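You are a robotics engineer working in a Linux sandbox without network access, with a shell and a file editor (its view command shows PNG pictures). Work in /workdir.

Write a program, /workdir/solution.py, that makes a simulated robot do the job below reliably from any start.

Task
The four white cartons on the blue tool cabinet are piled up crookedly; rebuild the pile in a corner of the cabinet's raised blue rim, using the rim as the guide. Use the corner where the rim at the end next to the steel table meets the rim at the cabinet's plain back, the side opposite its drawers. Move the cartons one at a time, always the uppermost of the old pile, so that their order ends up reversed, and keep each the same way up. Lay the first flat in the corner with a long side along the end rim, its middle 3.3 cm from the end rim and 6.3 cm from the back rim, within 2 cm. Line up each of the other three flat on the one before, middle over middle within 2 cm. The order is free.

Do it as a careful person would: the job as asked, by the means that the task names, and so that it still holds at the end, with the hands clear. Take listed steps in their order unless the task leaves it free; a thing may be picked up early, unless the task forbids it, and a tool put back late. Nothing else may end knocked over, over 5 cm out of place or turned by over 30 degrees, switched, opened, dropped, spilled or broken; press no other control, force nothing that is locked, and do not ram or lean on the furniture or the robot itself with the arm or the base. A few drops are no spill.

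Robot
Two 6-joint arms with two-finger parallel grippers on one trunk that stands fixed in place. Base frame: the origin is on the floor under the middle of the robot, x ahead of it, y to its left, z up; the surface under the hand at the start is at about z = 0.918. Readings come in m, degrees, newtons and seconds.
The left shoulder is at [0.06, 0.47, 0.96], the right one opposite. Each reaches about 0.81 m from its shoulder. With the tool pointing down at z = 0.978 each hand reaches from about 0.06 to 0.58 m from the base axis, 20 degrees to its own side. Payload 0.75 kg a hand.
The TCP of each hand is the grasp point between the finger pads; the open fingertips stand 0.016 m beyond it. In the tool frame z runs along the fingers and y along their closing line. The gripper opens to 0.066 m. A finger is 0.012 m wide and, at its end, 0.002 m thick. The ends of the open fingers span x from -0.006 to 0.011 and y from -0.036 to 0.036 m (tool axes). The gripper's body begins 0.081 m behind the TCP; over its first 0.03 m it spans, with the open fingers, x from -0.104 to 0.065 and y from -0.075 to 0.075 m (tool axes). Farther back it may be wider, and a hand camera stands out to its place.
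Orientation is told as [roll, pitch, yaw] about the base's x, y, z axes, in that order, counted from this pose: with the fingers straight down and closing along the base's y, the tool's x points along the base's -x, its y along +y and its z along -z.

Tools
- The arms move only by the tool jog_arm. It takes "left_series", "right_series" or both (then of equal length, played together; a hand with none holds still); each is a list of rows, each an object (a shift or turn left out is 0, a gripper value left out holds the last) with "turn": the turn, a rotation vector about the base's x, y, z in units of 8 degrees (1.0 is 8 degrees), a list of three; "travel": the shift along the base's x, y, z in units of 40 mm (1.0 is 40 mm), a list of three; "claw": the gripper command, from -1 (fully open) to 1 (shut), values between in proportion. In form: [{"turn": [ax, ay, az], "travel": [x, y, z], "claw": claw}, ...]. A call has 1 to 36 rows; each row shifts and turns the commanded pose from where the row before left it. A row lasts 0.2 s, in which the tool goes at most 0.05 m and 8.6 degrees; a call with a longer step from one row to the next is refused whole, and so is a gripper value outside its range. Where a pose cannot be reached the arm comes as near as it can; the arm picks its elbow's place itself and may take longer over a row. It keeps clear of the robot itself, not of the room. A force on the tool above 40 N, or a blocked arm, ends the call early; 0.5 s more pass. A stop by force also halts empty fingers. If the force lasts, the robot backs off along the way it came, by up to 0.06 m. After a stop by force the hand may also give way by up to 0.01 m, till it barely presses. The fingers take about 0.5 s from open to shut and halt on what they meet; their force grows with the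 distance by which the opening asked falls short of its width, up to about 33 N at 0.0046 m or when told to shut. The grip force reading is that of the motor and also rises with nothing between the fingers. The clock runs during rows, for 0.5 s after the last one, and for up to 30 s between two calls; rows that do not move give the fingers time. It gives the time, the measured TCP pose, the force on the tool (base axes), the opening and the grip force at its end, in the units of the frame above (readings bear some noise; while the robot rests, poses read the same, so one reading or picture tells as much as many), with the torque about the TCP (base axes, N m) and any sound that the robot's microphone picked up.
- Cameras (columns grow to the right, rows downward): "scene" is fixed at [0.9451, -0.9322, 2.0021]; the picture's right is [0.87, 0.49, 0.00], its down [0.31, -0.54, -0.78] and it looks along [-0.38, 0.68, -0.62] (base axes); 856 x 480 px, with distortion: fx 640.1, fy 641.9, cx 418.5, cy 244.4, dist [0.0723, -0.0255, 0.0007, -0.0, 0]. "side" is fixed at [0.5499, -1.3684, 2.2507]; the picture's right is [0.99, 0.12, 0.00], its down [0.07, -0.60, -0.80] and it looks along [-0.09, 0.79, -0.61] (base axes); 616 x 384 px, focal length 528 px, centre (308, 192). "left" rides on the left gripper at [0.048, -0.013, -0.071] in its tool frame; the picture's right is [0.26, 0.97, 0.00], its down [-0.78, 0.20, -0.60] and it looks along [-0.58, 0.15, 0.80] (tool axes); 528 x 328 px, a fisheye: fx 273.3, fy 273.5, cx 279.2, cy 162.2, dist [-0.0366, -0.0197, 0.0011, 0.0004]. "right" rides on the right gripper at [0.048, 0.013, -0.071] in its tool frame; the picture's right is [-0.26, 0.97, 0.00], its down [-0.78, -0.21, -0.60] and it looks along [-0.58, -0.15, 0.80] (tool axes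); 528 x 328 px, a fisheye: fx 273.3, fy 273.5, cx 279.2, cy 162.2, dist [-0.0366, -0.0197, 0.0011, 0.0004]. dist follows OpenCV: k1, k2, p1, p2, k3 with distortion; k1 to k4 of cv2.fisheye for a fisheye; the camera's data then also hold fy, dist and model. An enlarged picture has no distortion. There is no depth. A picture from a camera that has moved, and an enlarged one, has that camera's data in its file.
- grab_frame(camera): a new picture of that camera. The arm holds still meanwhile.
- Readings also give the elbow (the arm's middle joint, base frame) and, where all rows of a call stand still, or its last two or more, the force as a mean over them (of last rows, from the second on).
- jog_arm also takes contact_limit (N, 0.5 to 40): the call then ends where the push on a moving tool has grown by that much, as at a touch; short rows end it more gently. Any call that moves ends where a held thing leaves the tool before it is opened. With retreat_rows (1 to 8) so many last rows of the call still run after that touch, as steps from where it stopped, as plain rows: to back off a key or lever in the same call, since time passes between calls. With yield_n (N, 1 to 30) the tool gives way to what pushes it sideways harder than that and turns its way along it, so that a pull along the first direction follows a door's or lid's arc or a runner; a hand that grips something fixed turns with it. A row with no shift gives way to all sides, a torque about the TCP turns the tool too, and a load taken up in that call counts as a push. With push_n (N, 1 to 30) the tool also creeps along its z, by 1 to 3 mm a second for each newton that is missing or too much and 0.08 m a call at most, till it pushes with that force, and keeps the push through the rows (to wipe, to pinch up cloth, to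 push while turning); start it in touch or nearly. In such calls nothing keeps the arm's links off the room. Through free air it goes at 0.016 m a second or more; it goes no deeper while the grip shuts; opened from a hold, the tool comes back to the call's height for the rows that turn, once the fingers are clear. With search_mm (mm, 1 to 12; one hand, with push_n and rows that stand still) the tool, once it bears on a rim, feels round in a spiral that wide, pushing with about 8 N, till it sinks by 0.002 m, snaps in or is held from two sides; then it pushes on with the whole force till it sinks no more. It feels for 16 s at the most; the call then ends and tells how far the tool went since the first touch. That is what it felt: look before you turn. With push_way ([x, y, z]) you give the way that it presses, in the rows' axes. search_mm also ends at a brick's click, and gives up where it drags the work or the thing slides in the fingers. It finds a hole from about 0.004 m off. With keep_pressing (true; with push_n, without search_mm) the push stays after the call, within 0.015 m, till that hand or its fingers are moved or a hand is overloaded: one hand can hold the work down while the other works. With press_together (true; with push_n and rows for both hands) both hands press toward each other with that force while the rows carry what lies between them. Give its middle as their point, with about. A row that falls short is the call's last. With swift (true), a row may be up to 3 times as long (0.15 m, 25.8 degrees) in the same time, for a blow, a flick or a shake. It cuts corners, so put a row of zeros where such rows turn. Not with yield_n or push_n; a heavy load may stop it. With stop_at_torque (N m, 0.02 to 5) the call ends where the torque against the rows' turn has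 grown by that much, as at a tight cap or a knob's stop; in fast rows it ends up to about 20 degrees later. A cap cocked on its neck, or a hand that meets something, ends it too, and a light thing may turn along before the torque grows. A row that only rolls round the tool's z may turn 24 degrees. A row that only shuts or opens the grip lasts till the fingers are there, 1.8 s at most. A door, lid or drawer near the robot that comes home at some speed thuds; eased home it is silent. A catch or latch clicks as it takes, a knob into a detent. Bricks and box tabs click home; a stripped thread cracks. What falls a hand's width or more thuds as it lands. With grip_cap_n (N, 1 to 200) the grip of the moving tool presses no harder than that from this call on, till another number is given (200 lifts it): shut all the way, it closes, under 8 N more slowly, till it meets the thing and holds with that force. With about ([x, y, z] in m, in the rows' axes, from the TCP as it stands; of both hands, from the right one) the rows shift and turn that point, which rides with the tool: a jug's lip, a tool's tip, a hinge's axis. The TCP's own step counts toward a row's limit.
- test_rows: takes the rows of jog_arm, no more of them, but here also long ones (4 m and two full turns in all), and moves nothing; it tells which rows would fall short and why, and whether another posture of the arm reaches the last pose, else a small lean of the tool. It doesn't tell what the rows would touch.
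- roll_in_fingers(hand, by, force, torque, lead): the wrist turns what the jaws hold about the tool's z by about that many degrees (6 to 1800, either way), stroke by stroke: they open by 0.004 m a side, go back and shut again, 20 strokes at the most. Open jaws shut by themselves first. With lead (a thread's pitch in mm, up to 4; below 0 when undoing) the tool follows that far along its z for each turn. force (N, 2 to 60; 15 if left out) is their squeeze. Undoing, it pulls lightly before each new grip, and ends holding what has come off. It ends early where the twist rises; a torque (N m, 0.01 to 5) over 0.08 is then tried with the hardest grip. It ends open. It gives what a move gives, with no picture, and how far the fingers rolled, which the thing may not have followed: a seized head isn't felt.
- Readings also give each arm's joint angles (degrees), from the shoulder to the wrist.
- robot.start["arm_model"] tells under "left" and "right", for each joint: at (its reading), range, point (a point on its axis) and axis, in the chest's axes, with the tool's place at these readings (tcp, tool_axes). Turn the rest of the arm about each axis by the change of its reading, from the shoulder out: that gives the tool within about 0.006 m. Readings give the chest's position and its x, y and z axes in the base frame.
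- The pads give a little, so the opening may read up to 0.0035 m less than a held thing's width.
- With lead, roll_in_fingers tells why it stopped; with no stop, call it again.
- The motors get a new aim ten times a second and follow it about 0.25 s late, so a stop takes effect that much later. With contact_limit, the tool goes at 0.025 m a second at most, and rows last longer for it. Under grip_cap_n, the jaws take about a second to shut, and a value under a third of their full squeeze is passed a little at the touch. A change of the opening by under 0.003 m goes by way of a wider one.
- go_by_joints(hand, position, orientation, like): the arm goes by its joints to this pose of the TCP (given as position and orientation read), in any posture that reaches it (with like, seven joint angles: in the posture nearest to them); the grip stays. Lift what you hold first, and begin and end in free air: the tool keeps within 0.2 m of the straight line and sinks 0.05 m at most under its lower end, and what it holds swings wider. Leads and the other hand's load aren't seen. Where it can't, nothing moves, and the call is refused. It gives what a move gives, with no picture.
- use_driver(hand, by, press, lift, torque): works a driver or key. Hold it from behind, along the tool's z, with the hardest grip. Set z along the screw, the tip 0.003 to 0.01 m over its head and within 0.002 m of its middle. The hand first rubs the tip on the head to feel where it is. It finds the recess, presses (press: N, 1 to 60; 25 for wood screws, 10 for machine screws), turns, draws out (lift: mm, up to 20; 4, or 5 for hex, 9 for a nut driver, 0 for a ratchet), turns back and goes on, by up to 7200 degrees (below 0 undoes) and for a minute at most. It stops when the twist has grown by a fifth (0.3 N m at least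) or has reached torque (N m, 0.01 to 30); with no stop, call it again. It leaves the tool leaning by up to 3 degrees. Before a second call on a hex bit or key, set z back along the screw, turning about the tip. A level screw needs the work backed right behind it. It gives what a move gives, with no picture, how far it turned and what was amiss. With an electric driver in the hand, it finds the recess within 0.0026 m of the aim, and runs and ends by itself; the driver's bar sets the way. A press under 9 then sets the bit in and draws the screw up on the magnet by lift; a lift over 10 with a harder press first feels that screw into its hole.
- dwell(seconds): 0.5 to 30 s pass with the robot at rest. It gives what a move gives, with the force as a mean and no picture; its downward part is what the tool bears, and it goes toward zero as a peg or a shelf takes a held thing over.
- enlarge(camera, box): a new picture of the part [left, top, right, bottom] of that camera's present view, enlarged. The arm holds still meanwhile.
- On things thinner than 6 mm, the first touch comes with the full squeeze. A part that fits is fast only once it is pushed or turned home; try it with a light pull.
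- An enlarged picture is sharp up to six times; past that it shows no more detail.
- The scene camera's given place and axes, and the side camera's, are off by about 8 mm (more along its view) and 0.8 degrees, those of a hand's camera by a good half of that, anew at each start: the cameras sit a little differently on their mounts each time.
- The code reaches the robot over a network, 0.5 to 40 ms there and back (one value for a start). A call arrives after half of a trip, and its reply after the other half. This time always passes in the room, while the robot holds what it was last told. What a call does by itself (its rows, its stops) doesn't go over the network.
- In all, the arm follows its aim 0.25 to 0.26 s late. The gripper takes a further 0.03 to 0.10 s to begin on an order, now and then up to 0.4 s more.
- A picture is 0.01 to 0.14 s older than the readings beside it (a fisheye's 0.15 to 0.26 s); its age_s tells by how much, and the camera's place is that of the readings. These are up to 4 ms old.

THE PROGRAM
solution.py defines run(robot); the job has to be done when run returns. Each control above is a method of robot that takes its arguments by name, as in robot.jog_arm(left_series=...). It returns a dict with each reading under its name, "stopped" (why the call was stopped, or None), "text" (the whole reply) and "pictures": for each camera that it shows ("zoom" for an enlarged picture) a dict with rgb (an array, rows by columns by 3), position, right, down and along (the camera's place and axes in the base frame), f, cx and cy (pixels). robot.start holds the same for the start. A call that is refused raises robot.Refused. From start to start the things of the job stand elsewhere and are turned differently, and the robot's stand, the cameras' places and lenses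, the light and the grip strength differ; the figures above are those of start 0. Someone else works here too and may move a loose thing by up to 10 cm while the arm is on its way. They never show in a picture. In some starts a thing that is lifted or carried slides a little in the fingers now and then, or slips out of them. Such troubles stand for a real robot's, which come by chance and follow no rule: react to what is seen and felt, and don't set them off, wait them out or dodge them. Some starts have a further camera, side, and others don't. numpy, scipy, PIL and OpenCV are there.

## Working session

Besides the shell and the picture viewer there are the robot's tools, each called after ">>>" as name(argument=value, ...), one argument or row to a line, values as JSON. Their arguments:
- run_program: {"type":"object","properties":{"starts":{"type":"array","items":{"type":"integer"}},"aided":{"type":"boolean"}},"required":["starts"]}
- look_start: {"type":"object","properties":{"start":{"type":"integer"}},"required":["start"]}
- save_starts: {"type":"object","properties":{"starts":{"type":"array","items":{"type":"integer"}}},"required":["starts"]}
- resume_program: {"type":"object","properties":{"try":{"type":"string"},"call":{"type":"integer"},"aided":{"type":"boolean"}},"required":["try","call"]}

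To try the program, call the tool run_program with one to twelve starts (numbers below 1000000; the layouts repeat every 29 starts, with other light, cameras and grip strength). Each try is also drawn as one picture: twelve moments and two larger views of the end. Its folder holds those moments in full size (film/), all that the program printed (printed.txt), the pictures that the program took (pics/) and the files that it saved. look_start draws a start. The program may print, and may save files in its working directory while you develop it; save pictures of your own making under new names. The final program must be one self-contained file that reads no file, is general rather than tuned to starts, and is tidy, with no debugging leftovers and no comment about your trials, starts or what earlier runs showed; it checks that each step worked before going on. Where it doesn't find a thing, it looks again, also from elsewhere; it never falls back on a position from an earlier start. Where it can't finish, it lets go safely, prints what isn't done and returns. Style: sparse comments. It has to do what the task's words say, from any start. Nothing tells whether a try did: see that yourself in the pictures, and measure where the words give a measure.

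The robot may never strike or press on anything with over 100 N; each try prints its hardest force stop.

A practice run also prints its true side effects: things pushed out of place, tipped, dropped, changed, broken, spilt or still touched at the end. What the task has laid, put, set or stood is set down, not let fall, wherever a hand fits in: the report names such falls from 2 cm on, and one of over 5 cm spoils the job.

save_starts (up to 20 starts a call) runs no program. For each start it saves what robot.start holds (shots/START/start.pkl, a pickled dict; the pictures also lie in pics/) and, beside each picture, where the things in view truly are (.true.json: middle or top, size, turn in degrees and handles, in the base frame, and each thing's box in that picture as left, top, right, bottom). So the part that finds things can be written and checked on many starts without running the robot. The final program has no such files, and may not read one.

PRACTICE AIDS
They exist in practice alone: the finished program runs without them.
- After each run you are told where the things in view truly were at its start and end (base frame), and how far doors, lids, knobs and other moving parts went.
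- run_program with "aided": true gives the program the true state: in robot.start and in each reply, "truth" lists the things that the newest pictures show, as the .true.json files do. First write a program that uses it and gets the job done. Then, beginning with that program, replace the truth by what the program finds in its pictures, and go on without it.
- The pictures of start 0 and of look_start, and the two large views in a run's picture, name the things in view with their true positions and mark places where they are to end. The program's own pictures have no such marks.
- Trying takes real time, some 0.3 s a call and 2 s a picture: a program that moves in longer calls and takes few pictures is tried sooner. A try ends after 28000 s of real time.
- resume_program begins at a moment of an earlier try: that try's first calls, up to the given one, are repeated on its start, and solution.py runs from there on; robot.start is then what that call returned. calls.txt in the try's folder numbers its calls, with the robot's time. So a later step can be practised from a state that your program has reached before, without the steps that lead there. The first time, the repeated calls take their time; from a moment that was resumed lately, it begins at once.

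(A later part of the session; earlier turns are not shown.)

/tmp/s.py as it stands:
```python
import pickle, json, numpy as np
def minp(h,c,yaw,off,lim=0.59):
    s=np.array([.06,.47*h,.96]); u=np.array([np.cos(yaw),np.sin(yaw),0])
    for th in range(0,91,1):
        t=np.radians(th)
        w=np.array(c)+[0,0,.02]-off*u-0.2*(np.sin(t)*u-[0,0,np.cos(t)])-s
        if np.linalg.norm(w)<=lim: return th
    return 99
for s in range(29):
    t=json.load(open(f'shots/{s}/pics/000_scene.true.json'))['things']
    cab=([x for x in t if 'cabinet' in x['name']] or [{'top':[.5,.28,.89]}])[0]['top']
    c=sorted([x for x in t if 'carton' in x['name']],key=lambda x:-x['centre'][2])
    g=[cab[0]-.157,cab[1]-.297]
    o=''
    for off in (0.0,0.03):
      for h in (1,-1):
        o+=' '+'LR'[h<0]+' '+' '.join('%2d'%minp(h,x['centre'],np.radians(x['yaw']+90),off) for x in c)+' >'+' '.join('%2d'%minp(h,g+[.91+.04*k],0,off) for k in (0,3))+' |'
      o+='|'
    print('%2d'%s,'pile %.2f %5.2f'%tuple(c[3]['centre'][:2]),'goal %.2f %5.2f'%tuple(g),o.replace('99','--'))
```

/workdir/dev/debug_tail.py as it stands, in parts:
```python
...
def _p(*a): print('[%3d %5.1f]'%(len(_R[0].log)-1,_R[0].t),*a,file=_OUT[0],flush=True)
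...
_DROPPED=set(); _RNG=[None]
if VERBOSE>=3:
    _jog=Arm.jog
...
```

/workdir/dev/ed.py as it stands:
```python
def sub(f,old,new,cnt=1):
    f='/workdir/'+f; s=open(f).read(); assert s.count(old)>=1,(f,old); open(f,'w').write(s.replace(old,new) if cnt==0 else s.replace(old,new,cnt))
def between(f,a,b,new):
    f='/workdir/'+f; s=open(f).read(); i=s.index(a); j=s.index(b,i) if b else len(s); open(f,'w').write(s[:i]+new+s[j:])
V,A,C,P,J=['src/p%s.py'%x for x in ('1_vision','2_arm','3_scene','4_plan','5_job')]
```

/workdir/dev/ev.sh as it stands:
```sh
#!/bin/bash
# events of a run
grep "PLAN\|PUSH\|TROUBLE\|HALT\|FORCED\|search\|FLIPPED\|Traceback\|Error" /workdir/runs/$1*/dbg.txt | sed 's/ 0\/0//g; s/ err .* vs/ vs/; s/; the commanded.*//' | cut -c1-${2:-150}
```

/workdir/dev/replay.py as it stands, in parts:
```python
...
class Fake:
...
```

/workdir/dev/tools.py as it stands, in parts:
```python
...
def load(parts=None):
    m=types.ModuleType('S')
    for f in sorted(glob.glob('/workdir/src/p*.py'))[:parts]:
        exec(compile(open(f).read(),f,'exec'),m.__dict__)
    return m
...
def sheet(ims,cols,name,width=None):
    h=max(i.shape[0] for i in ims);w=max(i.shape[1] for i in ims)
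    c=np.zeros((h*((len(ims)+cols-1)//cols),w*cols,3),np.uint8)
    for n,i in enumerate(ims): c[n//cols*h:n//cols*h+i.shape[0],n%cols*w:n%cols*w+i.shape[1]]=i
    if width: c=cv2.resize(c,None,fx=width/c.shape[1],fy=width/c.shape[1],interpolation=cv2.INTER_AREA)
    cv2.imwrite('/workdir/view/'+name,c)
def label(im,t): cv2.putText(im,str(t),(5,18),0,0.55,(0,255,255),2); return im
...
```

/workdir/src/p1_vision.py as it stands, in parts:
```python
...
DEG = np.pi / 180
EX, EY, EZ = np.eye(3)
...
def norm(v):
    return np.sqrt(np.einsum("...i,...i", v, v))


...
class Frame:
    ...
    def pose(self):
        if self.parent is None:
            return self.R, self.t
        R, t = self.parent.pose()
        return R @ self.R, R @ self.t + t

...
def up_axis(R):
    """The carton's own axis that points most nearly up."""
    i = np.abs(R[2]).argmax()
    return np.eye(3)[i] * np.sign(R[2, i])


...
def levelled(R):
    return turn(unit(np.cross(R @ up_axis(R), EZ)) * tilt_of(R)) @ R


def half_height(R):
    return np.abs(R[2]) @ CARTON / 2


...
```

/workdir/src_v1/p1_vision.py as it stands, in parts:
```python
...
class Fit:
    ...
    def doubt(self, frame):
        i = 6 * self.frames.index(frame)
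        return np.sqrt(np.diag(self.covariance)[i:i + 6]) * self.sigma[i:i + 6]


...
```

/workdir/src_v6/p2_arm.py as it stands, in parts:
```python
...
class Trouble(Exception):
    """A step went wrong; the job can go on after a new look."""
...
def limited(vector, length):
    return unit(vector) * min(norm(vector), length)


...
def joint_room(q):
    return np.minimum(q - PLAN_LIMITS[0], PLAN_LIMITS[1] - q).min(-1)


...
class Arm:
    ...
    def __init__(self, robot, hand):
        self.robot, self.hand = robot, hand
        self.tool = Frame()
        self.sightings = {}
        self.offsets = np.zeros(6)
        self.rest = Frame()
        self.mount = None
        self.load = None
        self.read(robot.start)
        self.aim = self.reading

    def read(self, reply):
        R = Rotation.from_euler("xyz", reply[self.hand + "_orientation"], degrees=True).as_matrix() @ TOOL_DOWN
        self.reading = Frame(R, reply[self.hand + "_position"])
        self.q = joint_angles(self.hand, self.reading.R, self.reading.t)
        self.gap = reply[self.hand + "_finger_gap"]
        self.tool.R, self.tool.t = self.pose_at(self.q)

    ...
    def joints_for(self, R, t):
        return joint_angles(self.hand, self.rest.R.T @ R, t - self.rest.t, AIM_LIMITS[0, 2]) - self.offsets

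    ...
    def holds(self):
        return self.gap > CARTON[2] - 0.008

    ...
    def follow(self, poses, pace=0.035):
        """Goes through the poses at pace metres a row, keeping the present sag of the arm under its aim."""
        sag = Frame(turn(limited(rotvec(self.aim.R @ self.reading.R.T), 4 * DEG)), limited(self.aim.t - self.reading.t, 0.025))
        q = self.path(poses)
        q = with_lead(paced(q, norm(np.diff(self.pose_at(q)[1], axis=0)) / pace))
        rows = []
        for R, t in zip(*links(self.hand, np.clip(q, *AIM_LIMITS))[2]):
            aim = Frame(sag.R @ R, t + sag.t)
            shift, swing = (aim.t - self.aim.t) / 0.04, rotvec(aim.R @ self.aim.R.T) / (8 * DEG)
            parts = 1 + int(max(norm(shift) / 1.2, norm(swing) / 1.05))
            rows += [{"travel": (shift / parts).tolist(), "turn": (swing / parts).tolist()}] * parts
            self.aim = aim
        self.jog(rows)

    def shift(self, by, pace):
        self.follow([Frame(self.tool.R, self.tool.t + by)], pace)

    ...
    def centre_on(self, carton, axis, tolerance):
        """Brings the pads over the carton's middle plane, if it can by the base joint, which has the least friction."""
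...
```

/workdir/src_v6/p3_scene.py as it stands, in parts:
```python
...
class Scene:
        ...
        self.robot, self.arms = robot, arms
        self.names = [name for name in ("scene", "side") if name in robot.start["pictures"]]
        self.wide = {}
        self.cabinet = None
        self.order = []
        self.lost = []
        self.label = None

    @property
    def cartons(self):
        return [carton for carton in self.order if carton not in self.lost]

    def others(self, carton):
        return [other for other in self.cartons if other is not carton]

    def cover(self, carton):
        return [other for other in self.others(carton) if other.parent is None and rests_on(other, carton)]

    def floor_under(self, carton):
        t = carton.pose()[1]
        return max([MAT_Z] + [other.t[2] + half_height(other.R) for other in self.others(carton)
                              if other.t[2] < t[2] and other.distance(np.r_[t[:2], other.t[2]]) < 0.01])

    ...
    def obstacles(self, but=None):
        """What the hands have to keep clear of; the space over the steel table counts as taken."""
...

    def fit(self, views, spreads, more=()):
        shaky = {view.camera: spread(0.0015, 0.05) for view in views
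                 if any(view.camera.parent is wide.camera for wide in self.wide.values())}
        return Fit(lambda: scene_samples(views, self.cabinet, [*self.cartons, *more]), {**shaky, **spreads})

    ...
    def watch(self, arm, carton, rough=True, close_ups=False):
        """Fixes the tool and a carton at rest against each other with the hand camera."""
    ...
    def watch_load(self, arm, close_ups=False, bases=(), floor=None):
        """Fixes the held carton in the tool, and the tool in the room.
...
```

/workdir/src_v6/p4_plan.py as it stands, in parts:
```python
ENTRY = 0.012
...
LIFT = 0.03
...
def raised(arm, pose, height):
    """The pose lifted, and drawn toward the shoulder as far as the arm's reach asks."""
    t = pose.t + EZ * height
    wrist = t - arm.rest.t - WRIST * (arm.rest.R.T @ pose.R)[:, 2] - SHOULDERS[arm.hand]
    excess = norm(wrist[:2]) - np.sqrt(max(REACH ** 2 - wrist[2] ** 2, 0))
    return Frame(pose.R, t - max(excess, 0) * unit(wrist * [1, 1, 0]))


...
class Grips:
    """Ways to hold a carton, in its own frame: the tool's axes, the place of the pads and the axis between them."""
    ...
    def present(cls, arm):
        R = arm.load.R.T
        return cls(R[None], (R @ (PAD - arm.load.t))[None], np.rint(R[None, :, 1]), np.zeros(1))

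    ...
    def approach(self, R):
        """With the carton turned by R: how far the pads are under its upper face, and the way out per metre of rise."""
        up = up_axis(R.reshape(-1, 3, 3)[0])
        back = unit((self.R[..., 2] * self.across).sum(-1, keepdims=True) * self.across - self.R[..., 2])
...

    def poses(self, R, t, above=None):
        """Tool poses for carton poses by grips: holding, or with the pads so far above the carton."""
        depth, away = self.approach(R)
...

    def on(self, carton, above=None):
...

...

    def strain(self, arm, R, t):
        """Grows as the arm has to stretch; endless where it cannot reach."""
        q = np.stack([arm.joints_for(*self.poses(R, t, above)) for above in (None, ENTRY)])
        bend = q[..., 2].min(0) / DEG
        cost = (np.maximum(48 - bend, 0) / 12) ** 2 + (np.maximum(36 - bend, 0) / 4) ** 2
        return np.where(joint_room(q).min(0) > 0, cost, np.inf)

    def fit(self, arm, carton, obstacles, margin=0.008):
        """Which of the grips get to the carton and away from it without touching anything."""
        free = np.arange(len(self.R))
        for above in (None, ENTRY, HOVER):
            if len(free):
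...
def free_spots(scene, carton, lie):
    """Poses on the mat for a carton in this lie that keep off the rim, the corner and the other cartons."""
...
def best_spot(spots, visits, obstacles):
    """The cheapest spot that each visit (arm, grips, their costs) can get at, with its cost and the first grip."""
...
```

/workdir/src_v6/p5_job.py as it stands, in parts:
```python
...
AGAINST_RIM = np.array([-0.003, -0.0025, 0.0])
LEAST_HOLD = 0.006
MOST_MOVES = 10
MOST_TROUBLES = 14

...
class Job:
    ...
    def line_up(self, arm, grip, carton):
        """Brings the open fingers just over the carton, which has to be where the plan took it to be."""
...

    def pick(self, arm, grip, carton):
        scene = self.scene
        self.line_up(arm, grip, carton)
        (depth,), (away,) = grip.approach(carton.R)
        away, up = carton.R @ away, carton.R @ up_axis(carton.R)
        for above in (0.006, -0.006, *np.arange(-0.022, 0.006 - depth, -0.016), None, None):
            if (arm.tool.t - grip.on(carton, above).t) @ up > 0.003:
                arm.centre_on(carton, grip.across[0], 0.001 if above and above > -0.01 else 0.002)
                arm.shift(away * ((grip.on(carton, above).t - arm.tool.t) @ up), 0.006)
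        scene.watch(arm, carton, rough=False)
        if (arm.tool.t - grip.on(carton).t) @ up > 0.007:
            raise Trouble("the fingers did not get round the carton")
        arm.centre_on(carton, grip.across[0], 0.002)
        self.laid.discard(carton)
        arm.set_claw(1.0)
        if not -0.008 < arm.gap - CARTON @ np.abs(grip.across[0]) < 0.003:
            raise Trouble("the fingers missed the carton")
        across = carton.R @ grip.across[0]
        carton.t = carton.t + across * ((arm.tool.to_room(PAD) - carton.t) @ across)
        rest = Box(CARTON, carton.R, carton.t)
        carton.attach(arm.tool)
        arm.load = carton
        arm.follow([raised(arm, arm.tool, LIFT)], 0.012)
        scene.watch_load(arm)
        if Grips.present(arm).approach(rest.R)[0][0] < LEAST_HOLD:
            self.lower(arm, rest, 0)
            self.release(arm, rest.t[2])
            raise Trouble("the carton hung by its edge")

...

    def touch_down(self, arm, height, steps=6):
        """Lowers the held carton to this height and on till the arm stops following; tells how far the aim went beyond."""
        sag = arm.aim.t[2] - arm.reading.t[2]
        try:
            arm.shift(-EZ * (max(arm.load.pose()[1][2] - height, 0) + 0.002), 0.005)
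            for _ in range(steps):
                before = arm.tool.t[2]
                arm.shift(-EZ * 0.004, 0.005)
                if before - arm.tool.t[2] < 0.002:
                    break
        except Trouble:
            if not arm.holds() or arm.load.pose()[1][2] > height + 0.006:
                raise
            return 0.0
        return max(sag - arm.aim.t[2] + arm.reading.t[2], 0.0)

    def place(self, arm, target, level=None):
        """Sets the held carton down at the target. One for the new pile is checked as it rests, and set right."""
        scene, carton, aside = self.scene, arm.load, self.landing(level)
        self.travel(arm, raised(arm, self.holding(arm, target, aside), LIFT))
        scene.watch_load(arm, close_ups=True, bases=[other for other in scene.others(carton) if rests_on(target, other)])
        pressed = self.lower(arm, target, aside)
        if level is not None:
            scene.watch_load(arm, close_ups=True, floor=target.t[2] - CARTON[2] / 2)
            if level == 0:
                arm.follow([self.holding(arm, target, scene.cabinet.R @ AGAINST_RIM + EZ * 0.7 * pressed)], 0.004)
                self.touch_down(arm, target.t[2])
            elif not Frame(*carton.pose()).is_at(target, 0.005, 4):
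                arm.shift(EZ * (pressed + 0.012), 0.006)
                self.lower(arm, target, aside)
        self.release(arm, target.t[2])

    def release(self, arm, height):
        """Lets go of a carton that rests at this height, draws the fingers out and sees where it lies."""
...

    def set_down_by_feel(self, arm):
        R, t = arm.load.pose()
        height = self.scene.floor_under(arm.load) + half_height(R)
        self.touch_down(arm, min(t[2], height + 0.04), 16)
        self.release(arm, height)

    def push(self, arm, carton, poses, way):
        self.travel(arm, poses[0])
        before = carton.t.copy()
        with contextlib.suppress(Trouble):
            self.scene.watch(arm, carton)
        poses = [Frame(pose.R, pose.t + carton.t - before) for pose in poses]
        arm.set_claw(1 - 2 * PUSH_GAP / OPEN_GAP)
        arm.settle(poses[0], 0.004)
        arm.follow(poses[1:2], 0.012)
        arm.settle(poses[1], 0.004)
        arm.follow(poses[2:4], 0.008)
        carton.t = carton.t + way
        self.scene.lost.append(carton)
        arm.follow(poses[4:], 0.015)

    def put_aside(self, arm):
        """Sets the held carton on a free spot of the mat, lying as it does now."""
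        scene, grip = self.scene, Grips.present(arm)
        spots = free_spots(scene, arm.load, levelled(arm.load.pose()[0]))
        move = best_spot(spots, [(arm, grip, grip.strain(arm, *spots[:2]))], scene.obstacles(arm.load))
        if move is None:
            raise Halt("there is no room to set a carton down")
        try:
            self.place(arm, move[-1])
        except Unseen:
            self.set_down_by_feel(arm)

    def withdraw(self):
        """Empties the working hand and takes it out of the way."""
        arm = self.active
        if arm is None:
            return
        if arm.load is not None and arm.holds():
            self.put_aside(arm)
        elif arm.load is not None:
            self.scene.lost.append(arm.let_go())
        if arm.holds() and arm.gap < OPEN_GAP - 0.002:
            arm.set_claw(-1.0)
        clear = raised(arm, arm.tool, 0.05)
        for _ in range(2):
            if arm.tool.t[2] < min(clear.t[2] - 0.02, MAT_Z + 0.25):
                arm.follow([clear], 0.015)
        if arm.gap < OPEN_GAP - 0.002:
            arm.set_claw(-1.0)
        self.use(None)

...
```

```bash
cd /workdir && cat > dev/_e.py <<'E'
from ed import *
between(J,'    def pick(self','        self.laid.discard(carton)','''    def reach_round(self, arm, grip, carton):
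        """Lowers the open fingers round the carton in short steps, centred on it, unless they come down on something."""
        (depth,), (away,) = grip.approach(carton.R)
        away, up, sag = carton.R @ away, carton.R @ up_axis(carton.R), arm.sag
        for above in (0.006, -0.006, *np.arange(-0.022, 0.006 - depth, -0.016), None, None):
            goal, pressed = grip.on(carton, above), (sag - arm.sag) @ up
            if pressed > 0.016:
                raise Trouble("a finger has come down on the carton")
            if (arm.tool.t - goal.t) @ up > 0.003:
                arm.centre_on(carton, grip.across[0], 0.001 if above and above > -0.01 else 0.002)
                arm.shift(-away * min((arm.tool.t - goal.t) @ up, 0.021 - pressed), 0.006)
        self.scene.watch(arm, carton, rough=False)
        if (arm.tool.t - grip.on(carton).t) @ up > 0.007:
            raise Trouble("the fingers did not get round the carton")
        arm.centre_on(carton, grip.across[0], 0.002)

    def pick(self, arm, grip, carton):
        # A grip counts as a miss till the fingers are round the carton, so that a new try comes from elsewhere.
        arm.misses.append(grip.on(carton))
        self.line_up(arm, grip, carton)
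        self.reach_round(arm, grip, carton)
        arm.misses.pop()
''')
sub(J,'''        arm.follow([raised(arm, arm.tool, LIFT)], 0.012)
        scene.watch_load(arm)''','''        arm.follow([raised(arm, arm.tool, LIFT)], 0.012)
        self.scene.watch_load(arm)''')
sub(J,'sag = arm.aim.t[2] - arm.reading.t[2]','sag = arm.sag')
sub(J,'return max(sag - arm.aim.t[2] + arm.reading.t[2], 0.0)','return max((sag - arm.sag)[2], 0.0)')
sub(A,'limited(self.aim.t - self.reading.t, 0.025)','limited(self.sag, 0.025)')
sub(A,'''    def read(self, reply):''','''    @property
    def sag(self):
        return self.aim.t - self.reading.t

    def read(self, reply):''')
sub(A,'''        self.load = None
        self.read''','''        self.load = None
        self.misses = []
        self.read''')
between(P,'    def strain(self','    def fit(self','''    def strain(self, arm, R, t):
        """Grows as the arm has to stretch or comes near a pose at which it has missed; endless where it cannot reach."""
        axes, place = self.poses(R, t)
        q = np.stack([arm.joints_for(axes, place), arm.joints_for(*self.poses(R, t, ENTRY))])
        bend = q[..., 2].min(0) / DEG
        cost = (np.maximum(48 - bend, 0) / 12) ** 2 + (np.maximum(36 - bend, 0) / 4) ** 2
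        for miss in arm.misses:
            cost += 2 * np.exp(-(norm(place - miss.t) / 0.03) ** 2 - (norm(norm(axes - miss.R)) / 0.3) ** 2)
        return np.where(joint_room(q).min(0) > 0, cost, np.inf)

''')
E
cd dev && python3 _e.py && cd .. && cat build && cat >> dev/debug_tail.py <<'E'
if BIAS:
    _reach=Job.reach_round; _BN=Counter()
    def _biased(s,arm,grip,carton):
        _BN[carton]+=1
        if _BN[carton]==1 and s.scene.order.index(carton) in (0,2):
            carton.t=carton.t+carton.R@grip.across[0]*0.0055*(1-s.scene.order.index(carton)); _p('FORCED BIAS')
        _reach(s,arm,grip,carton)
    Job.reach_round=_biased
E
cat dev/t_plan.py | head -20
```

```text
#!/bin/bash
cd /workdir
cat src/p*.py > solution.py
if [ -n "$1" ]; then echo "VERBOSE=$1" >> solution.py; cat dev/debug_tail.py >> solution.py; fi
python3 -m py_compile solution.py && wc -l solution.py
from dev.tools import *
import time
S=load()
for s in map(int,sys.argv[1:]):
    t0=time.time(); print(s,' '.join(dry(S,offline(S,s))),'%.0fs'%(time.time()-t0),flush=True)
```

```bash
cd /workdir && sed -i 's/^if BIAS:/if VERBOSE==9:/; s/^if VERBOSE>=3:/if 3<=VERBOSE<9:/' dev/debug_tail.py && ./py dev/t_plan.py 0 22 && ./build 9
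```

```text
0 L25/0/0/15(77,51); L30/0/0/21(87,50); L35/0/0/21(100,47); L45/0/0/21(110,48); 1s
22 L35/0/0/15(52,57); L35/0/0/21(50,53); L35/0/0/21(70,47); L45/0/0/21(75,48); 1s
1903 solution.py
```

>>> run_program(
  starts=[312,229,318,206,306],
)

```text
start 312: the program ran to its end; ended at 260 s after 210 calls; force stops 0; side effects: none; picture: runs/025_start312/film.png
truly, at the start (base frame, m): white carton middle [0.495, 0.097, 1.03], turned -95.0 degrees; tool cabinet top top [0.5, 0.28, 0.89], turned 90.0 degrees; white carton middle [0.485, 0.102, 0.99], turned -74.0 degrees; white carton middle [0.496, 0.097, 0.95], turned -108.0 degrees; white carton middle [0.49, 0.097, 0.91], turned -90.0 degrees; spray cleaner trigger middle [0.34, -0.407, 1.143], turned to -0.0 degrees (shut 0.0, open 20.0); spray cleaner middle [0.34, -0.37, 1.053], turned 90.0 degrees; ink pad middle [0.335, -0.6, 0.926], turned 90.0 degrees; drain jug middle [0.49, -0.36, 0.99], turned 90.0 degrees; sponge middle [0.495, -0.525, 0.934]; rubber stamp middle [0.34, -0.73, 0.957], turned 90.0 degrees; batch record pad middle [0.485, -0.68, 0.921], turned 90.0 degrees; stop gate middle [0.572, -0.756, 0.981], turned to 0.0 degrees (shut 0.0, open 90.0)
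truly, at the end (base frame, m): white carton middle [0.341, -0.02, 0.91], turned -90.0 degrees; tool cabinet top top [0.5, 0.28, 0.89], turned 90.0 degrees; white carton middle [0.342, -0.018, 0.95], turned -89.0 degrees; white carton middle [0.345, -0.021, 0.99], turned -89.0 degrees; white carton middle [0.342, -0.017, 1.03], turned -90.0 degrees; spray cleaner trigger middle [0.34, -0.407, 1.143], turned to -0.0 degrees (shut 0.0, open 20.0); spray cleaner middle [0.34, -0.37, 1.053], turned 90.0 degrees; drain jug middle [0.49, -0.36, 0.99], turned 90.0 degrees; ink pad middle [0.335, -0.6, 0.926], turned 90.0 degrees
truly, parts that move: spray cleaner trigger turns from 0 (shut) to 20 (open) degrees: -0 at the start, -0 to -0 on the way, -0 at the end; stop gate turns from 0 (shut) to 90 (open) degrees: 0 at the start, 0 to 0 on the way, 0 at the end; top tool cabinet drawer slides from 0 (shut) to 375 (open) mm: 0 at the start, 0 to 0 on the way, 0 at the end; second tool cabinet drawer slides from 0 (shut) to 375 (open) mm: 0 at the start, 0 to 0 on the way, 0 at the end; third tool cabinet drawer slides from 0 (shut) to 375 (open) mm: 0 at the start, 0 to 0 on the way, 0 at the end; fourth tool cabinet drawer slides from 0 (shut) to 375 (open) mm: 0 at the start, 0 to 0 on the way, 0 at the end
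Looking again, since a finger has come down on the carton.
Looking again, since a finger has come down on the carton.
Done: the four cartons are piled in the corner.

start 229: the program ran to its end; ended at 331 s after 222 calls; force stops 0; side effects: none; picture: runs/025_start229/film.png
truly, at the start (base frame, m): white carton middle [0.613, -0.01, 1.03], turned -95.0 degrees; tool cabinet top top [0.5, 0.13, 0.89], turned 90.0 degrees; white carton middle [0.603, -0.005, 0.99], turned -74.0 degrees; white carton middle [0.614, -0.01, 0.95], turned -108.0 degrees; white carton middle [0.608, -0.01, 0.91], turned -90.0 degrees; spray cleaner middle [0.34, -0.52, 1.053], turned 90.0 degrees; spray cleaner trigger middle [0.34, -0.557, 1.143], turned to -0.0 degrees (shut 0.0, open 20.0); drain jug middle [0.49, -0.51, 0.99], turned 90.0 degrees
truly, at the end (base frame, m): white carton middle [0.339, -0.171, 0.91], turned -90.0 degrees; tool cabinet top top [0.5, 0.13, 0.89], turned 90.0 degrees; white carton middle [0.342, -0.168, 0.95], turned -89.0 degrees; white carton middle [0.398, -0.005, 0.91], turned -76.0 degrees; white carton middle [0.608, -0.01, 0.91], turned -90.0 degrees; spray cleaner trigger middle [0.34, -0.557, 1.143], turned to -0.0 degrees (shut 0.0, open 20.0); spray cleaner middle [0.34, -0.52, 1.053], turned 90.0 degrees; drain jug middle [0.49, -0.51, 0.99], turned 90.0 degrees
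truly, parts that move: spray cleaner trigger turns from 0 (shut) to 20 (open) degrees: -0 at the start, -0 to -0 on the way, -0 at the end; top tool cabinet drawer slides from 0 (shut) to 375 (open) mm: 0 at the start, 0 to 0 on the way, 0 at the end; second tool cabinet drawer slides from 0 (shut) to 375 (open) mm: 0 at the start, 0 to 0 on the way, 0 at the end; third tool cabinet drawer slides from 0 (shut) to 375 (open) mm: 0 at the start, 0 to 0 on the way, 0 at the end; fourth tool cabinet drawer slides from 0 (shut) to 375 (open) mm: 0 at the start, 0 to 0 on the way, 0 at the end
Looking again, since a finger has come down on the carton.
Looking again, since the left arm was stopped in row 8 (left hand): the held thing left the tool; the commanded pose is now the measured one.
Looking again, since a carton is not where it was.
Looking again, since the carton has slid too far in the fingers.
Not done: there is no room to set a carton down. Only 2 of the four cartons are piled in the corner.

start 318: the program ran to its end; ended at 377 s after 281 calls; force stops 0; side effects: none; picture: runs/025_start318/film.png
truly, at the start (base frame, m): white carton middle [0.495, 0.079, 1.03], turned -95.0 degrees; white carton middle [0.485, 0.084, 0.99], turned -74.0 degrees; white carton middle [0.496, 0.079, 0.95], turned -108.0 degrees; white carton middle [0.49, 0.079, 0.91], turned -90.0 degrees; spray cleaner trigger middle [0.34, -0.507, 1.143], turned to -0.0 degrees (shut 0.0, open 20.0); spray cleaner middle [0.34, -0.47, 1.053], turned 90.0 degrees; drain jug middle [0.49, -0.46, 0.99], turned 90.0 degrees; ink pad middle [0.335, -0.7, 0.926], turned 90.0 degrees; sponge middle [0.495, -0.625, 0.934]; rubber stamp middle [0.34, -0.83,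 0.957], turned 90.0 degrees; batch record pad middle [0.485, -0.78, 0.921], turned 90.0 degrees
truly, at the end (base frame, m): white carton middle [0.341, -0.117, 0.91], turned -90.0 degrees; tool cabinet top top [0.5, 0.18, 0.89], turned 90.0 degrees; white carton middle [0.343, -0.117, 0.95], turned -89.0 degrees; white carton middle [0.343, -0.12, 0.99], turned 91.0 degrees; white carton middle [0.342, -0.119, 1.03], turned -89.0 degrees; spray cleaner trigger middle [0.34, -0.507, 1.143], turned to -0.0 degrees (shut 0.0, open 20.0); spray cleaner middle [0.34, -0.47, 1.053], turned 90.0 degrees; drain jug middle [0.49, -0.46, 0.99], turned 90.0 degrees
truly, parts that move: spray cleaner trigger turns from 0 (shut) to 20 (open) degrees: -0 at the start, -0 to -0 on the way, -0 at the end; top tool cabinet drawer slides from 0 (shut) to 375 (open) mm: 0 at the start, 0 to 0 on the way, 0 at the end; second tool cabinet drawer slides from 0 (shut) to 375 (open) mm: 0 at the start, 0 to 0 on the way, 0 at the end; third tool cabinet drawer slides from 0 (shut) to 375 (open) mm: 0 at the start, 0 to 0 on the way, 0 at the end; fourth tool cabinet drawer slides from 0 (shut) to 375 (open) mm: 0 at the start, 0 to 0 on the way, 0 at the end
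Looking again, since a finger has come down on the carton.
Looking again, since a finger has come down on the carton.
Done: the four cartons are piled in the corner.

start 206: the program ran to its end; ended at 290 s after 224 calls; force stops 0; side effects: none; picture: runs/025_start206/film.png
truly, at the start (base frame, m): white carton middle [0.495, -0.117, 1.03], turned -95.0 degrees; tool cabinet top top [0.5, 0.18, 0.89], turned 90.0 degrees; white carton middle [0.485, -0.112, 0.99], turned -74.0 degrees; white carton middle [0.496, -0.117, 0.95], turned -108.0 degrees; white carton middle [0.49, -0.117, 0.91], turned -90.0 degrees; spray cleaner trigger middle [0.34, -0.507, 1.143], turned to -0.0 degrees (shut 0.0, open 20.0); spray cleaner middle [0.34, -0.47, 1.053], turned 90.0 degrees; drain jug middle [0.49, -0.46, 0.99], turned 90.0 degrees
truly, at the end (base frame, m): white carton middle [0.34, -0.121, 0.91], turned -90.0 degrees; tool cabinet top top [0.5, 0.18, 0.89], turned 90.0 degrees; white carton middle [0.342, -0.121, 0.95], turned 90.0 degrees; white carton middle [0.342, -0.118, 0.99], turned -88.0 degrees; white carton middle [0.341, -0.117, 1.03], turned -89.0 degrees; spray cleaner trigger middle [0.34, -0.507, 1.143], turned to -0.0 degrees (shut 0.0, open 20.0); spray cleaner middle [0.34, -0.47, 1.053], turned 90.0 degrees; drain jug middle [0.49, -0.46, 0.99], turned 90.0 degrees
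truly, parts that move: spray cleaner trigger turns from 0 (shut) to 20 (open) degrees: -0 at the start, -0 to -0 on the way, -0 at the end; top tool cabinet drawer slides from 0 (shut) to 375 (open) mm: 0 at the start, 0 to 0 on the way, 0 at the end; main switch turns from 0 (shut) to 90 (open) degrees: 90 at the start, 90 to 90 on the way, 90 at the end; second tool cabinet drawer slides from 0 (shut) to 375 (open) mm: 0 at the start, 0 to 0 on the way, 0 at the end; third tool cabinet drawer slides from 0 (shut) to 375 (open) mm: 0 at the start, 0 to 0 on the way, 0 at the end
Looking again, since a finger has come down on the carton.
Looking again, since a finger has come down on the carton.
Done: the four cartons are piled in the corner.

start 306: the program ran to its end; ended at 372 s after 265 calls; force stops 0; side effects: none; picture: runs/025_start306/film.png
truly, at the start (base frame, m): white carton middle [0.545, 0.046, 1.03], turned -95.0 degrees; tool cabinet top top [0.55, 0.23, 0.89], turned 90.0 degrees; white carton middle [0.535, 0.051, 0.99], turned -74.0 degrees; white carton middle [0.546, 0.046, 0.95], turned -108.0 degrees; white carton middle [0.54, 0.046, 0.91], turned -90.0 degrees; spray cleaner trigger middle [0.39, -0.457, 1.143], turned to -0.0 degrees (shut 0.0, open 20.0); spray cleaner middle [0.39, -0.42, 1.053], turned 90.0 degrees
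truly, at the end (base frame, m): white carton middle [0.392, -0.072, 0.91], turned -90.0 degrees; tool cabinet top top [0.55, 0.23, 0.89], turned 90.0 degrees; white carton middle [0.39, -0.069, 0.95], turned -90.0 degrees; white carton middle [0.393, -0.07, 0.99], turned -92.0 degrees; white carton middle [0.391, -0.071, 1.03], turned -89.0 degrees; spray cleaner trigger middle [0.39, -0.457, 1.143], turned to -0.0 degrees (shut 0.0, open 20.0); spray cleaner middle [0.39, -0.42, 1.053], turned 90.0 degrees
truly, parts that move: spray cleaner trigger turns from 0 (shut) to 20 (open) degrees: -0 at the start, -0 to -0 on the way, -0 at the end; top tool cabinet drawer slides from 0 (shut) to 375 (open) mm: 0 at the start, 0 to 0 on the way, 0 at the end; second tool cabinet drawer slides from 0 (shut) to 375 (open) mm: 0 at the start, 0 to 0 on the way, 0 at the end; third tool cabinet drawer slides from 0 (shut) to 375 (open) mm: 0 at the start, 0 to 0 on the way, 0 at the end; fourth tool cabinet drawer slides from 0 (shut) to 375 (open) mm: 0 at the start, 0 to 0 on the way, 0 at the end
Looking again, since a finger has come down on the carton.
Looking again, since a finger has come down on the carton.
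Looking again, since a carton is not where it was.
Done: the four cartons are piled in the corner.
```

```bash
cd /workdir && dev/ev.sh 025_start229 140; tail -62 runs/025_start229/dbg.txt | grep -v centred | cut -c1-190
```

```text
[  6   6.1] PLAN 0.6s #0 right grip 65/40/5/15 from 0.612 -0.013 1.030 -4 U to 0.341 -0.171 0.910 0 U direct
[  9  17.0] PLAN 0.7s #0 left grip 60/40/-5/21 from 0.612 -0.013 1.030 -4 U to 0.399 -0.041 0.910 0 U RELAY
[ 13  25.8] PLAN 0.7s #0 left grip 60/40/-5/15 from 0.612 -0.013 1.030 -4 U to 0.434 -0.041 0.910 0 U RELAY
[ 21  34.6] FORCED BIAS
[ 25  42.0] TROUBLE a finger has come down on the carton
[ 29  48.9] search 1.8s   
[ 29  48.9] PLAN 0.8s #0 left grip 60/40/-5/15 from 0.612 -0.013 1.030 -5 U to 0.434 -0.041 0.910 0 U RELAY
[ 48  78.0] TROUBLE the left arm was stopped in row 8 (left hand): the held thing left the tool
[ 55  86.5] search 17.4s   
[ 55  86.5] PLAN 0.7s #0 left grip 60/40/-5/21 from 0.611 -0.016 1.030 -6 U to 0.399 -0.041 0.910 0 U RELAY
[ 90 147.7] PLAN 0.1s #0 right grip 20/0/0/15 from 0.401 -0.041 0.910 0 U to 0.341 -0.171 0.910 0 U direct
[ 96 157.9] TROUBLE a carton is not where it was
[102 165.7] search 16.1s 99/282 99/98 93/71 97/64 | 96/235 99/61 76/44 68/47 | 99/158 87/74 90/25 98/58 | 90/125 98/56 69/45 54/55  
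[102 165.7] PLAN 0.1s #0 right grip 5/0/0/21 from 0.397 -0.135 0.910 0 U to 0.341 -0.171 0.910 0 U direct
[144 227.7] PLAN 0.4s #1 right grip 55/20/0/21 from 0.602 -0.007 0.990 16 U to 0.341 -0.172 0.950 0 U direct
[183 272.8] PLAN 0.4s #2 left grip 50/30/0/21 from 0.613 -0.012 0.950 163 U to 0.399 -0.008 0.910 -165 U RELAY
[192 289.0] FORCED BIAS
[212 314.4] TROUBLE the carton has slid too far in the fingers
[212 314.4] HALT there is no room to set a carton down
[212 314.4] HALT there is no room to set a carton down
[220 323.5] TROUBLE a carton is not where it was
[155 247.0]    follow right by 7 2 -14 miss 0.0 -1.0 -2.5 rot -0.1 -0.1 -0.1 bend 41 n 1
[157 248.0] watch 0.1s 100/58 0/0 98/74 84/50 42/8  err -3.1 -4.7 -0.6 r 5.0 2.3 -1.7  
[158 249.6] claw 1.0 gap 0.0586
[159 251.8]    follow right by 0 0 30 miss 0.8 1.5 -2.3 rot 0.3 0.1 0.0 bend 35 n 1
[161 252.8] watch_load 0.1s 100/71 0/0 99/72 84/43 0/0  err -0.9 -4.6 -0.0 r 4.9 2.6 -1.7  
[162 257.1]    follow right by -267 -155 -37 miss -1.0 -1.5 18.3 rot 0.3 -1.1 -0.2 bend 109 n 2
[166 258.1]    label  E~35 
[166 258.1] watch_load 0.7s 100/23 82/23 98/72 99/38 99/45 | 99/105 90/156 91/172 0/0 0/0 | 88/71 71/140 100/116 0/0 0/0  err -7.1 -7.9 -7.1 r 3.8 3.2 -2.1  
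[167 260.9]    follow right by 4 1 -34 miss -0.0 -1.1 0.2 rot 0.0 0.0 0.2 bend 111 n 1
[169 261.9] watch_load 0.2s 100/18 96/44 99/72 91/13 93/42  err -5.6 -8.5 -6.4 r 3.9 3.4 -2.4  
[170 264.5]    follow right by 0 0 -16 miss 0.5 -0.2 2.1 rot -0.1 -0.3 -0.2 bend 112 n 1
[171 266.0]    follow right by 0 0 -4 miss 0.3 0.5 3.4 rot -0.1 -0.2 0.6 bend 113 n 1
[175 267.0]    label  E~34 
[175 267.0] watch_load 0.7s 100/20 99/53 99/72 100/5 92/29 | 100/120 87/85 91/167 0/0 0/0 | 75/100 73/101 91/121 0/0 0/0  err -7.0 -8.8 -6.8 r 3.7 3.1 -2.5  
[176 269.1] claw -1.0 gap 0.0661
[177 271.8]    follow right by -33 -0 63 miss 0.1 -1.0 -5.5 rot -0.5 -0.1 -0.0 bend 109 n 3
[181 272.8]    label 0.73 0.76 U 
[181 272.8] watch 0.9s 99/27 0/0 98/85 93/35 97/42 | 99/122 94/89 93/209 0/0 0/0 | 96/85 80/95 95/145 0/0 0/0  err -6.6 -8.0 -6.9 r 3.6 3.4 -2.0  
[183 272.8] confirm 1.0s 99/144 0/0 0/0 87/209 94/120 | 82/93 0/0 0/0 94/161 58/112  
[183 272.8] PLAN 0.4s #2 left grip 50/30/0/21 from 0.613 -0.012 0.950 163 U to 0.399 -0.008 0.910 -165 U RELAY
[184 279.6]    follow right by -144 -196 143 miss 1.2 2.0 6.8 rot 1.1 -0.1 -0.4 bend 91 n 1
[185 284.1]    follow left by 417 -358 -154 miss -2.7 1.9 -22.2 rot 0.5 1.7 -0.8 bend 44 n 1
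[189 285.1]    label 0.76 0.78 U 
[189 285.1] watch 1.1s 100/57 0/0 0/0 100/105 88/6 | 99/145 0/0 0/0 86/208 93/118 | 88/90 0/0 0/0 98/146 69/110  err -2.4 -4.8 1.8 r 2.5 -1.0 -1.7  
[190 288.0]    follow left by 16 -4 -6 miss -0.3 -0.2 0.3 rot -0.1 0.1 -0.4 bend 40 n 1
[192 289.0] watch 0.2s 100/61 0/0 0/0 99/104 100/1  err -2.9 -4.1 1.6 r 2.6 -1.0 -1.7  
[192 289.0] FORCED BIAS
[193 290.4]    follow left by -4 -4 0 miss 1.4 1.6 0.9 rot 0.1 -0.2 0.4 bend 40 n 1
[194 291.8]    follow left by -2 -2 0 miss -0.1 -0.2 -0.1 rot -0.1 0.0 0.0 bend 40 n 1
[195 293.5]    follow left by 4 -1 -8 miss -1.3 -0.6 -0.6 rot 0.2 -0.1 -0.1 bend 40 n 1
[196 294.8]    follow left by 1 1 0 miss 0.2 0.0 0.3 rot 0.0 -0.0 -0.0 bend 40 n 1
[197 297.0]    follow left by 5 -2 -12 miss 0.6 2.2 9.7 rot -0.5 -0.3 0.2 bend 39 n 1
[198 298.4]    follow left by -2 -2 0 miss 0.5 -0.2 0.6 rot -0.3 -0.1 0.3 bend 39 n 1
[199 300.3]    follow left by 5 -2 -11 miss -2.0 -1.7 -10.9 rot 0.7 0.4 -0.6 bend 39 n 1
[200 301.6]    follow left by 2 2 0 miss -0.1 0.2 0.3 rot -0.0 0.1 0.1 bend 39 n 1
[201 303.1]    follow left by 2 -1 -4 miss 0.1 -0.2 -1.9 rot 0.2 0.3 0.1 bend 38 n 1
[203 304.1] watch 0.2s 96/39 0/0 0/0 95/116 94/50  err -2.5 -4.2 1.3 r 2.6 -0.9 -1.6  
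[204 305.8] claw 1.0 gap 0.0587
[205 307.9]    follow left by 0 0 30 miss 0.9 -0.4 -1.6 rot -0.1 0.3 0.4 bend 33 n 1
[207 308.9] watch_load 0.2s 99/52 0/0 0/0 93/112 94/11  err -3.7 -3.6 1.9 r 2.6 -1.1 -1.5  
[208 313.4]    follow left by -215 -15 -39 miss -1.5 1.9 4.9 rot 1.4 -1.4 -0.2 bend 48 n 3
[212 314.4]    label  E~29 
[212 314.4] watch_load 0.8s 100/11 20/12 22/9 100/74 0/0 | 97/83 99/96 96/227 71/183 88/146 | 87/158 38/23 86/56 78/136 73/92  err -2.3 -6.8 3.1 r 2.0 0.3 -2.1  
[212 314.4] TROUBLE the carton has slid too far in the fingers
[212 314.4] HALT there is no room to set a carton down
[212 314.4] HALT there is no room to set a carton down
[213 316.7]    follow left by 0 0 -2 miss 0.1 -0.4 1.8 rot -0.1 -0.0 -0.1 bend 48 n 1
[214 318.2]    follow left by 0 0 -4 miss -0.4 -0.1 2.4 rot -0.3 0.0 0.0 bend 48 n 1
[215 319.8] claw -1.0 gap 0.0660
[216 322.5]    follow left by -35 -9 61 miss 1.5 -1.9 -2.0 rot 0.2 -0.3 -0.2 bend 39 n 3
[220 323.5] TROUBLE a carton is not where it was
[220 323.5] watch FAIL 1.3s 76/49 0/0 96/26 41/50 62/47 | 100/109 97/96 92/225 59/211 70/145 | 93/157 74/71 91/88 17/161 88/91  err -2.2 -6.7 3.2 r 2.0 0.2 -1.9  
[221 327.1]    follow left by 0 0 50 miss 0.4 -1.2 0.2 rot 0.0 -0.0 -0.0 bend 27 n 1
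[222 331.3]    follow left by -193 401 97 miss 1.3 1.7 16.1 rot -1.5 -0.2 1.2 bend 89 n 1
[222 331.3] END cpu 69 wall 429 Tue Dec 22 16:33:32 2026
```

View /workdir/runs/025_start229/film.png

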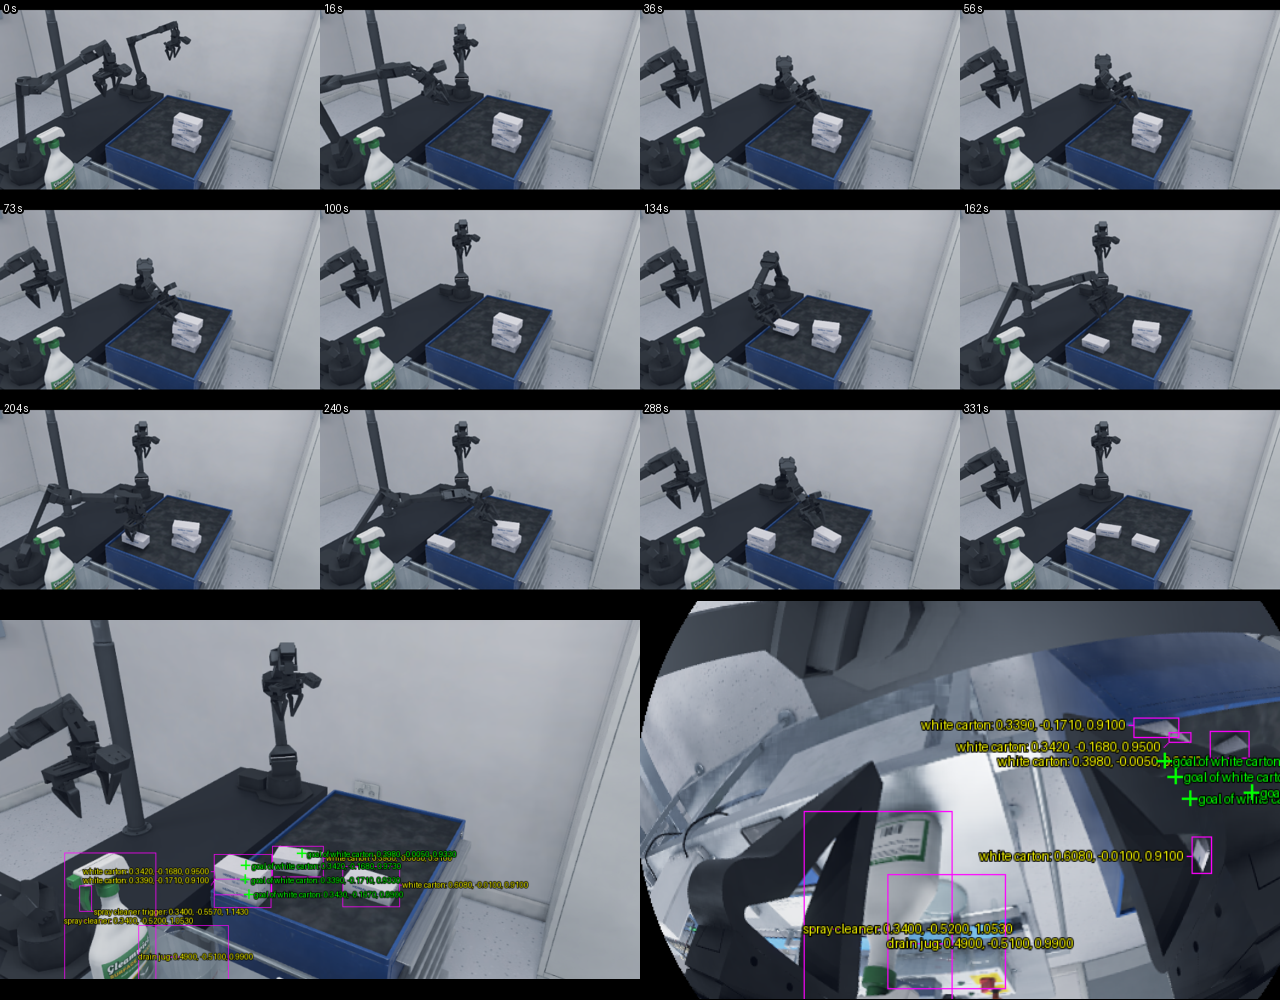

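```bash
cd /workdir && cat > dev/_v.py <<'E'
from dev.replay import *
F=Fake(sys.argv[1]); ims=[]
for i in map(int,sys.argv[2:]):
    for c in F.log[i][2]['pictures']:
        im=cv2.imread(F.paths[i,c]); im=cv2.resize(im,None,fx=360/im.shape[0],fy=360/im.shape[0]); ims.append(label(im,'%d %s'%(i,c)))
sheet(ims,3,'s.png')
E
./py dev/_v.py 025_start229 203 207 210 211 212 219
```

```text
(no output)
```

View /workdir/view/s.png

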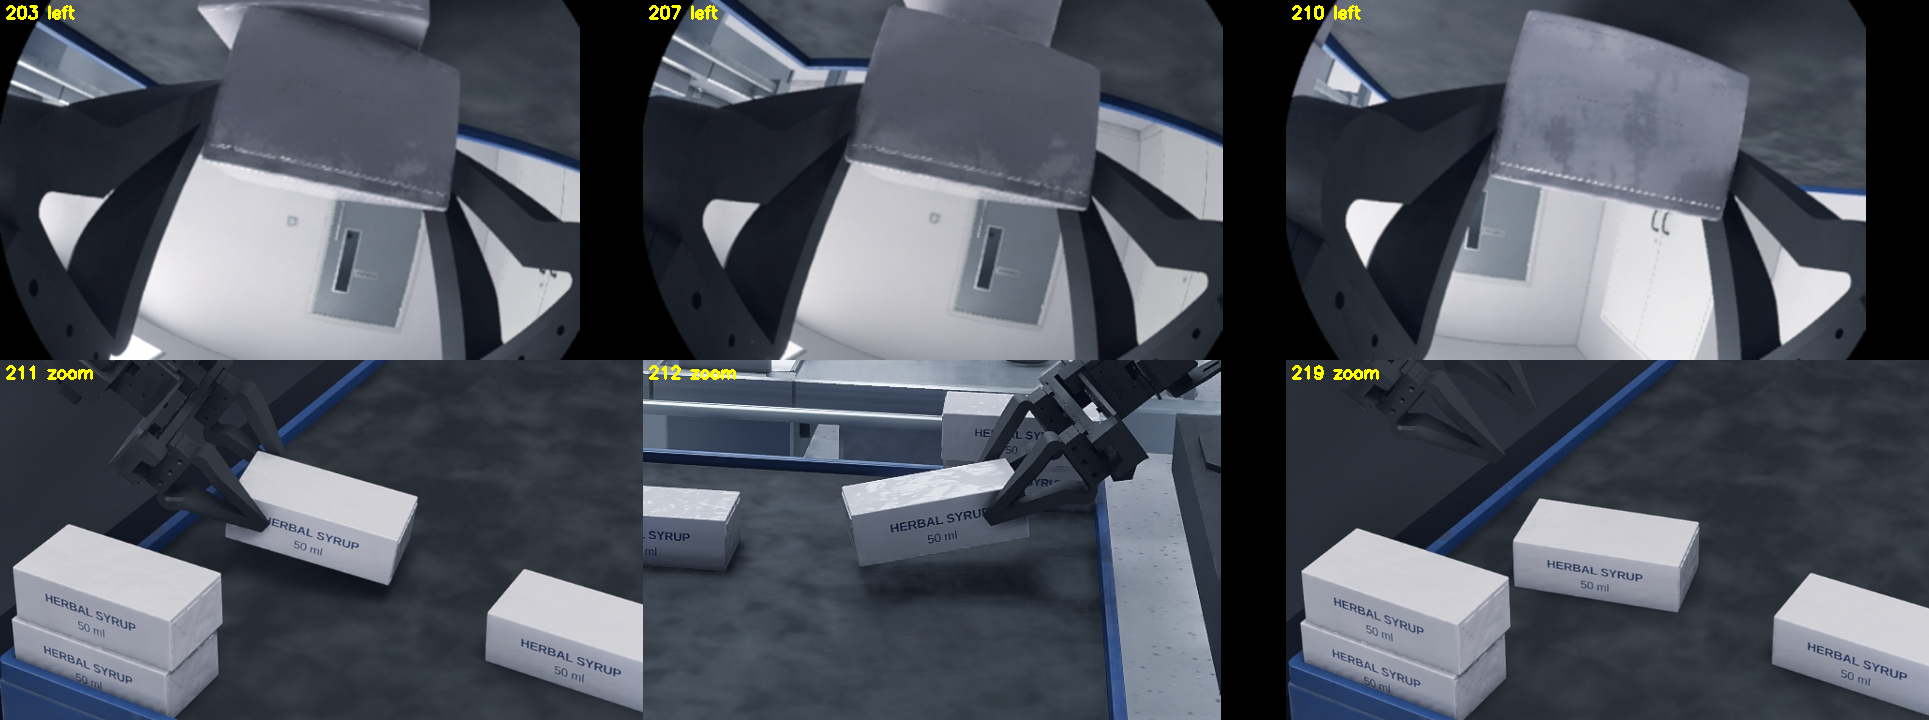

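```bash
cd /workdir && cat > dev/_e.py <<'E'
from ed import *
between(J,'    def touch_down(self','    def place(self','''    def touch_down(self, arm, height, steps=6, stalls=1):
        """Lowers the held carton to this height and on till the arm stops following; tells how far the aim went beyond."""
        sag, stalled = arm.sag, 0
        try:
            arm.shift(-EZ * (max(arm.load.pose()[1][2] - height, 0) + 0.002), 0.005)
            for _ in range(steps):
                before = arm.tool.t[2]
                arm.shift(-EZ * 0.004, 0.005)
                stalled = stalled + 1 if before - arm.tool.t[2] < 0.002 else 0
                if stalled == stalls:
                    break
        except Trouble:
            if not arm.holds() or arm.load.pose()[1][2] > height + 0.006:
                raise
            return 0.0
        return max((sag - arm.sag)[2], 0.0)

''')
between(J,'    def set_down_by_feel','    def push(self','''    def set_down_by_feel(self, arm, doubt):
        """Sets the held carton down on what is under it; it may hang lower than it seems by doubt."""
        height = self.scene.floor_under(arm.load) + half_height(levelled(arm.load.pose()[0]))
        self.touch_down(arm, height + doubt, 16, 2)
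        self.release(arm, height)

''')
between(J,'    def put_aside','    def withdraw','''    def put_aside(self, arm):
        """Sets the held carton on a free spot of the mat, lying as it does now, or else right where it is."""
        scene, grip = self.scene, Grips.present(arm)
        spots = free_spots(scene, arm.load, levelled(arm.load.pose()[0]))
        move = best_spot(spots, [(arm, grip, grip.strain(arm, *spots[:2]))], scene.obstacles(arm.load))
        if move is None:
            self.set_down_by_feel(arm, 0.0)
            return
        try:
            self.place(arm, move[-1])
        except Unseen:
            self.set_down_by_feel(arm, FARTHEST_SLIDE)

''')
sub(J,'''                        self.set_down_by_feel(arm)
''','''                        self.set_down_by_feel(arm, FARTHEST_SLIDE)
''')
sub(J,'LEAST_HOLD = 0.006\n','LEAST_HOLD = 0.006\nFARTHEST_SLIDE = 0.04\n')
E
cd dev && python3 _e.py && cd .. && grep -n "set_down_by_feel" src/*.py; grep -n "Halt" src/*.py
```

```text
src/p5_job.py:195:    def set_down_by_feel(self, arm, doubt):
src/p5_job.py:222:            self.set_down_by_feel(arm, 0.0)
src/p5_job.py:227:            self.set_down_by_feel(arm, FARTHEST_SLIDE)
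src/p5_job.py:330:                        self.set_down_by_feel(arm, FARTHEST_SLIDE)
src/p2_arm.py:26:class Halt(Exception):
src/p5_job.py:80:        raise Halt(f"{what} could not be found")
src/p5_job.py:265:            raise Halt("a carton is out of reach")
src/p5_job.py:273:            raise Halt("a carton will not stay where it is put")
src/p5_job.py:319:        raise Halt("too much went wrong")
src/p5_job.py:327:            except (Trouble, Halt):
src/p5_job.py:338:    except (Trouble, Halt, robot.Refused) as reason:
```

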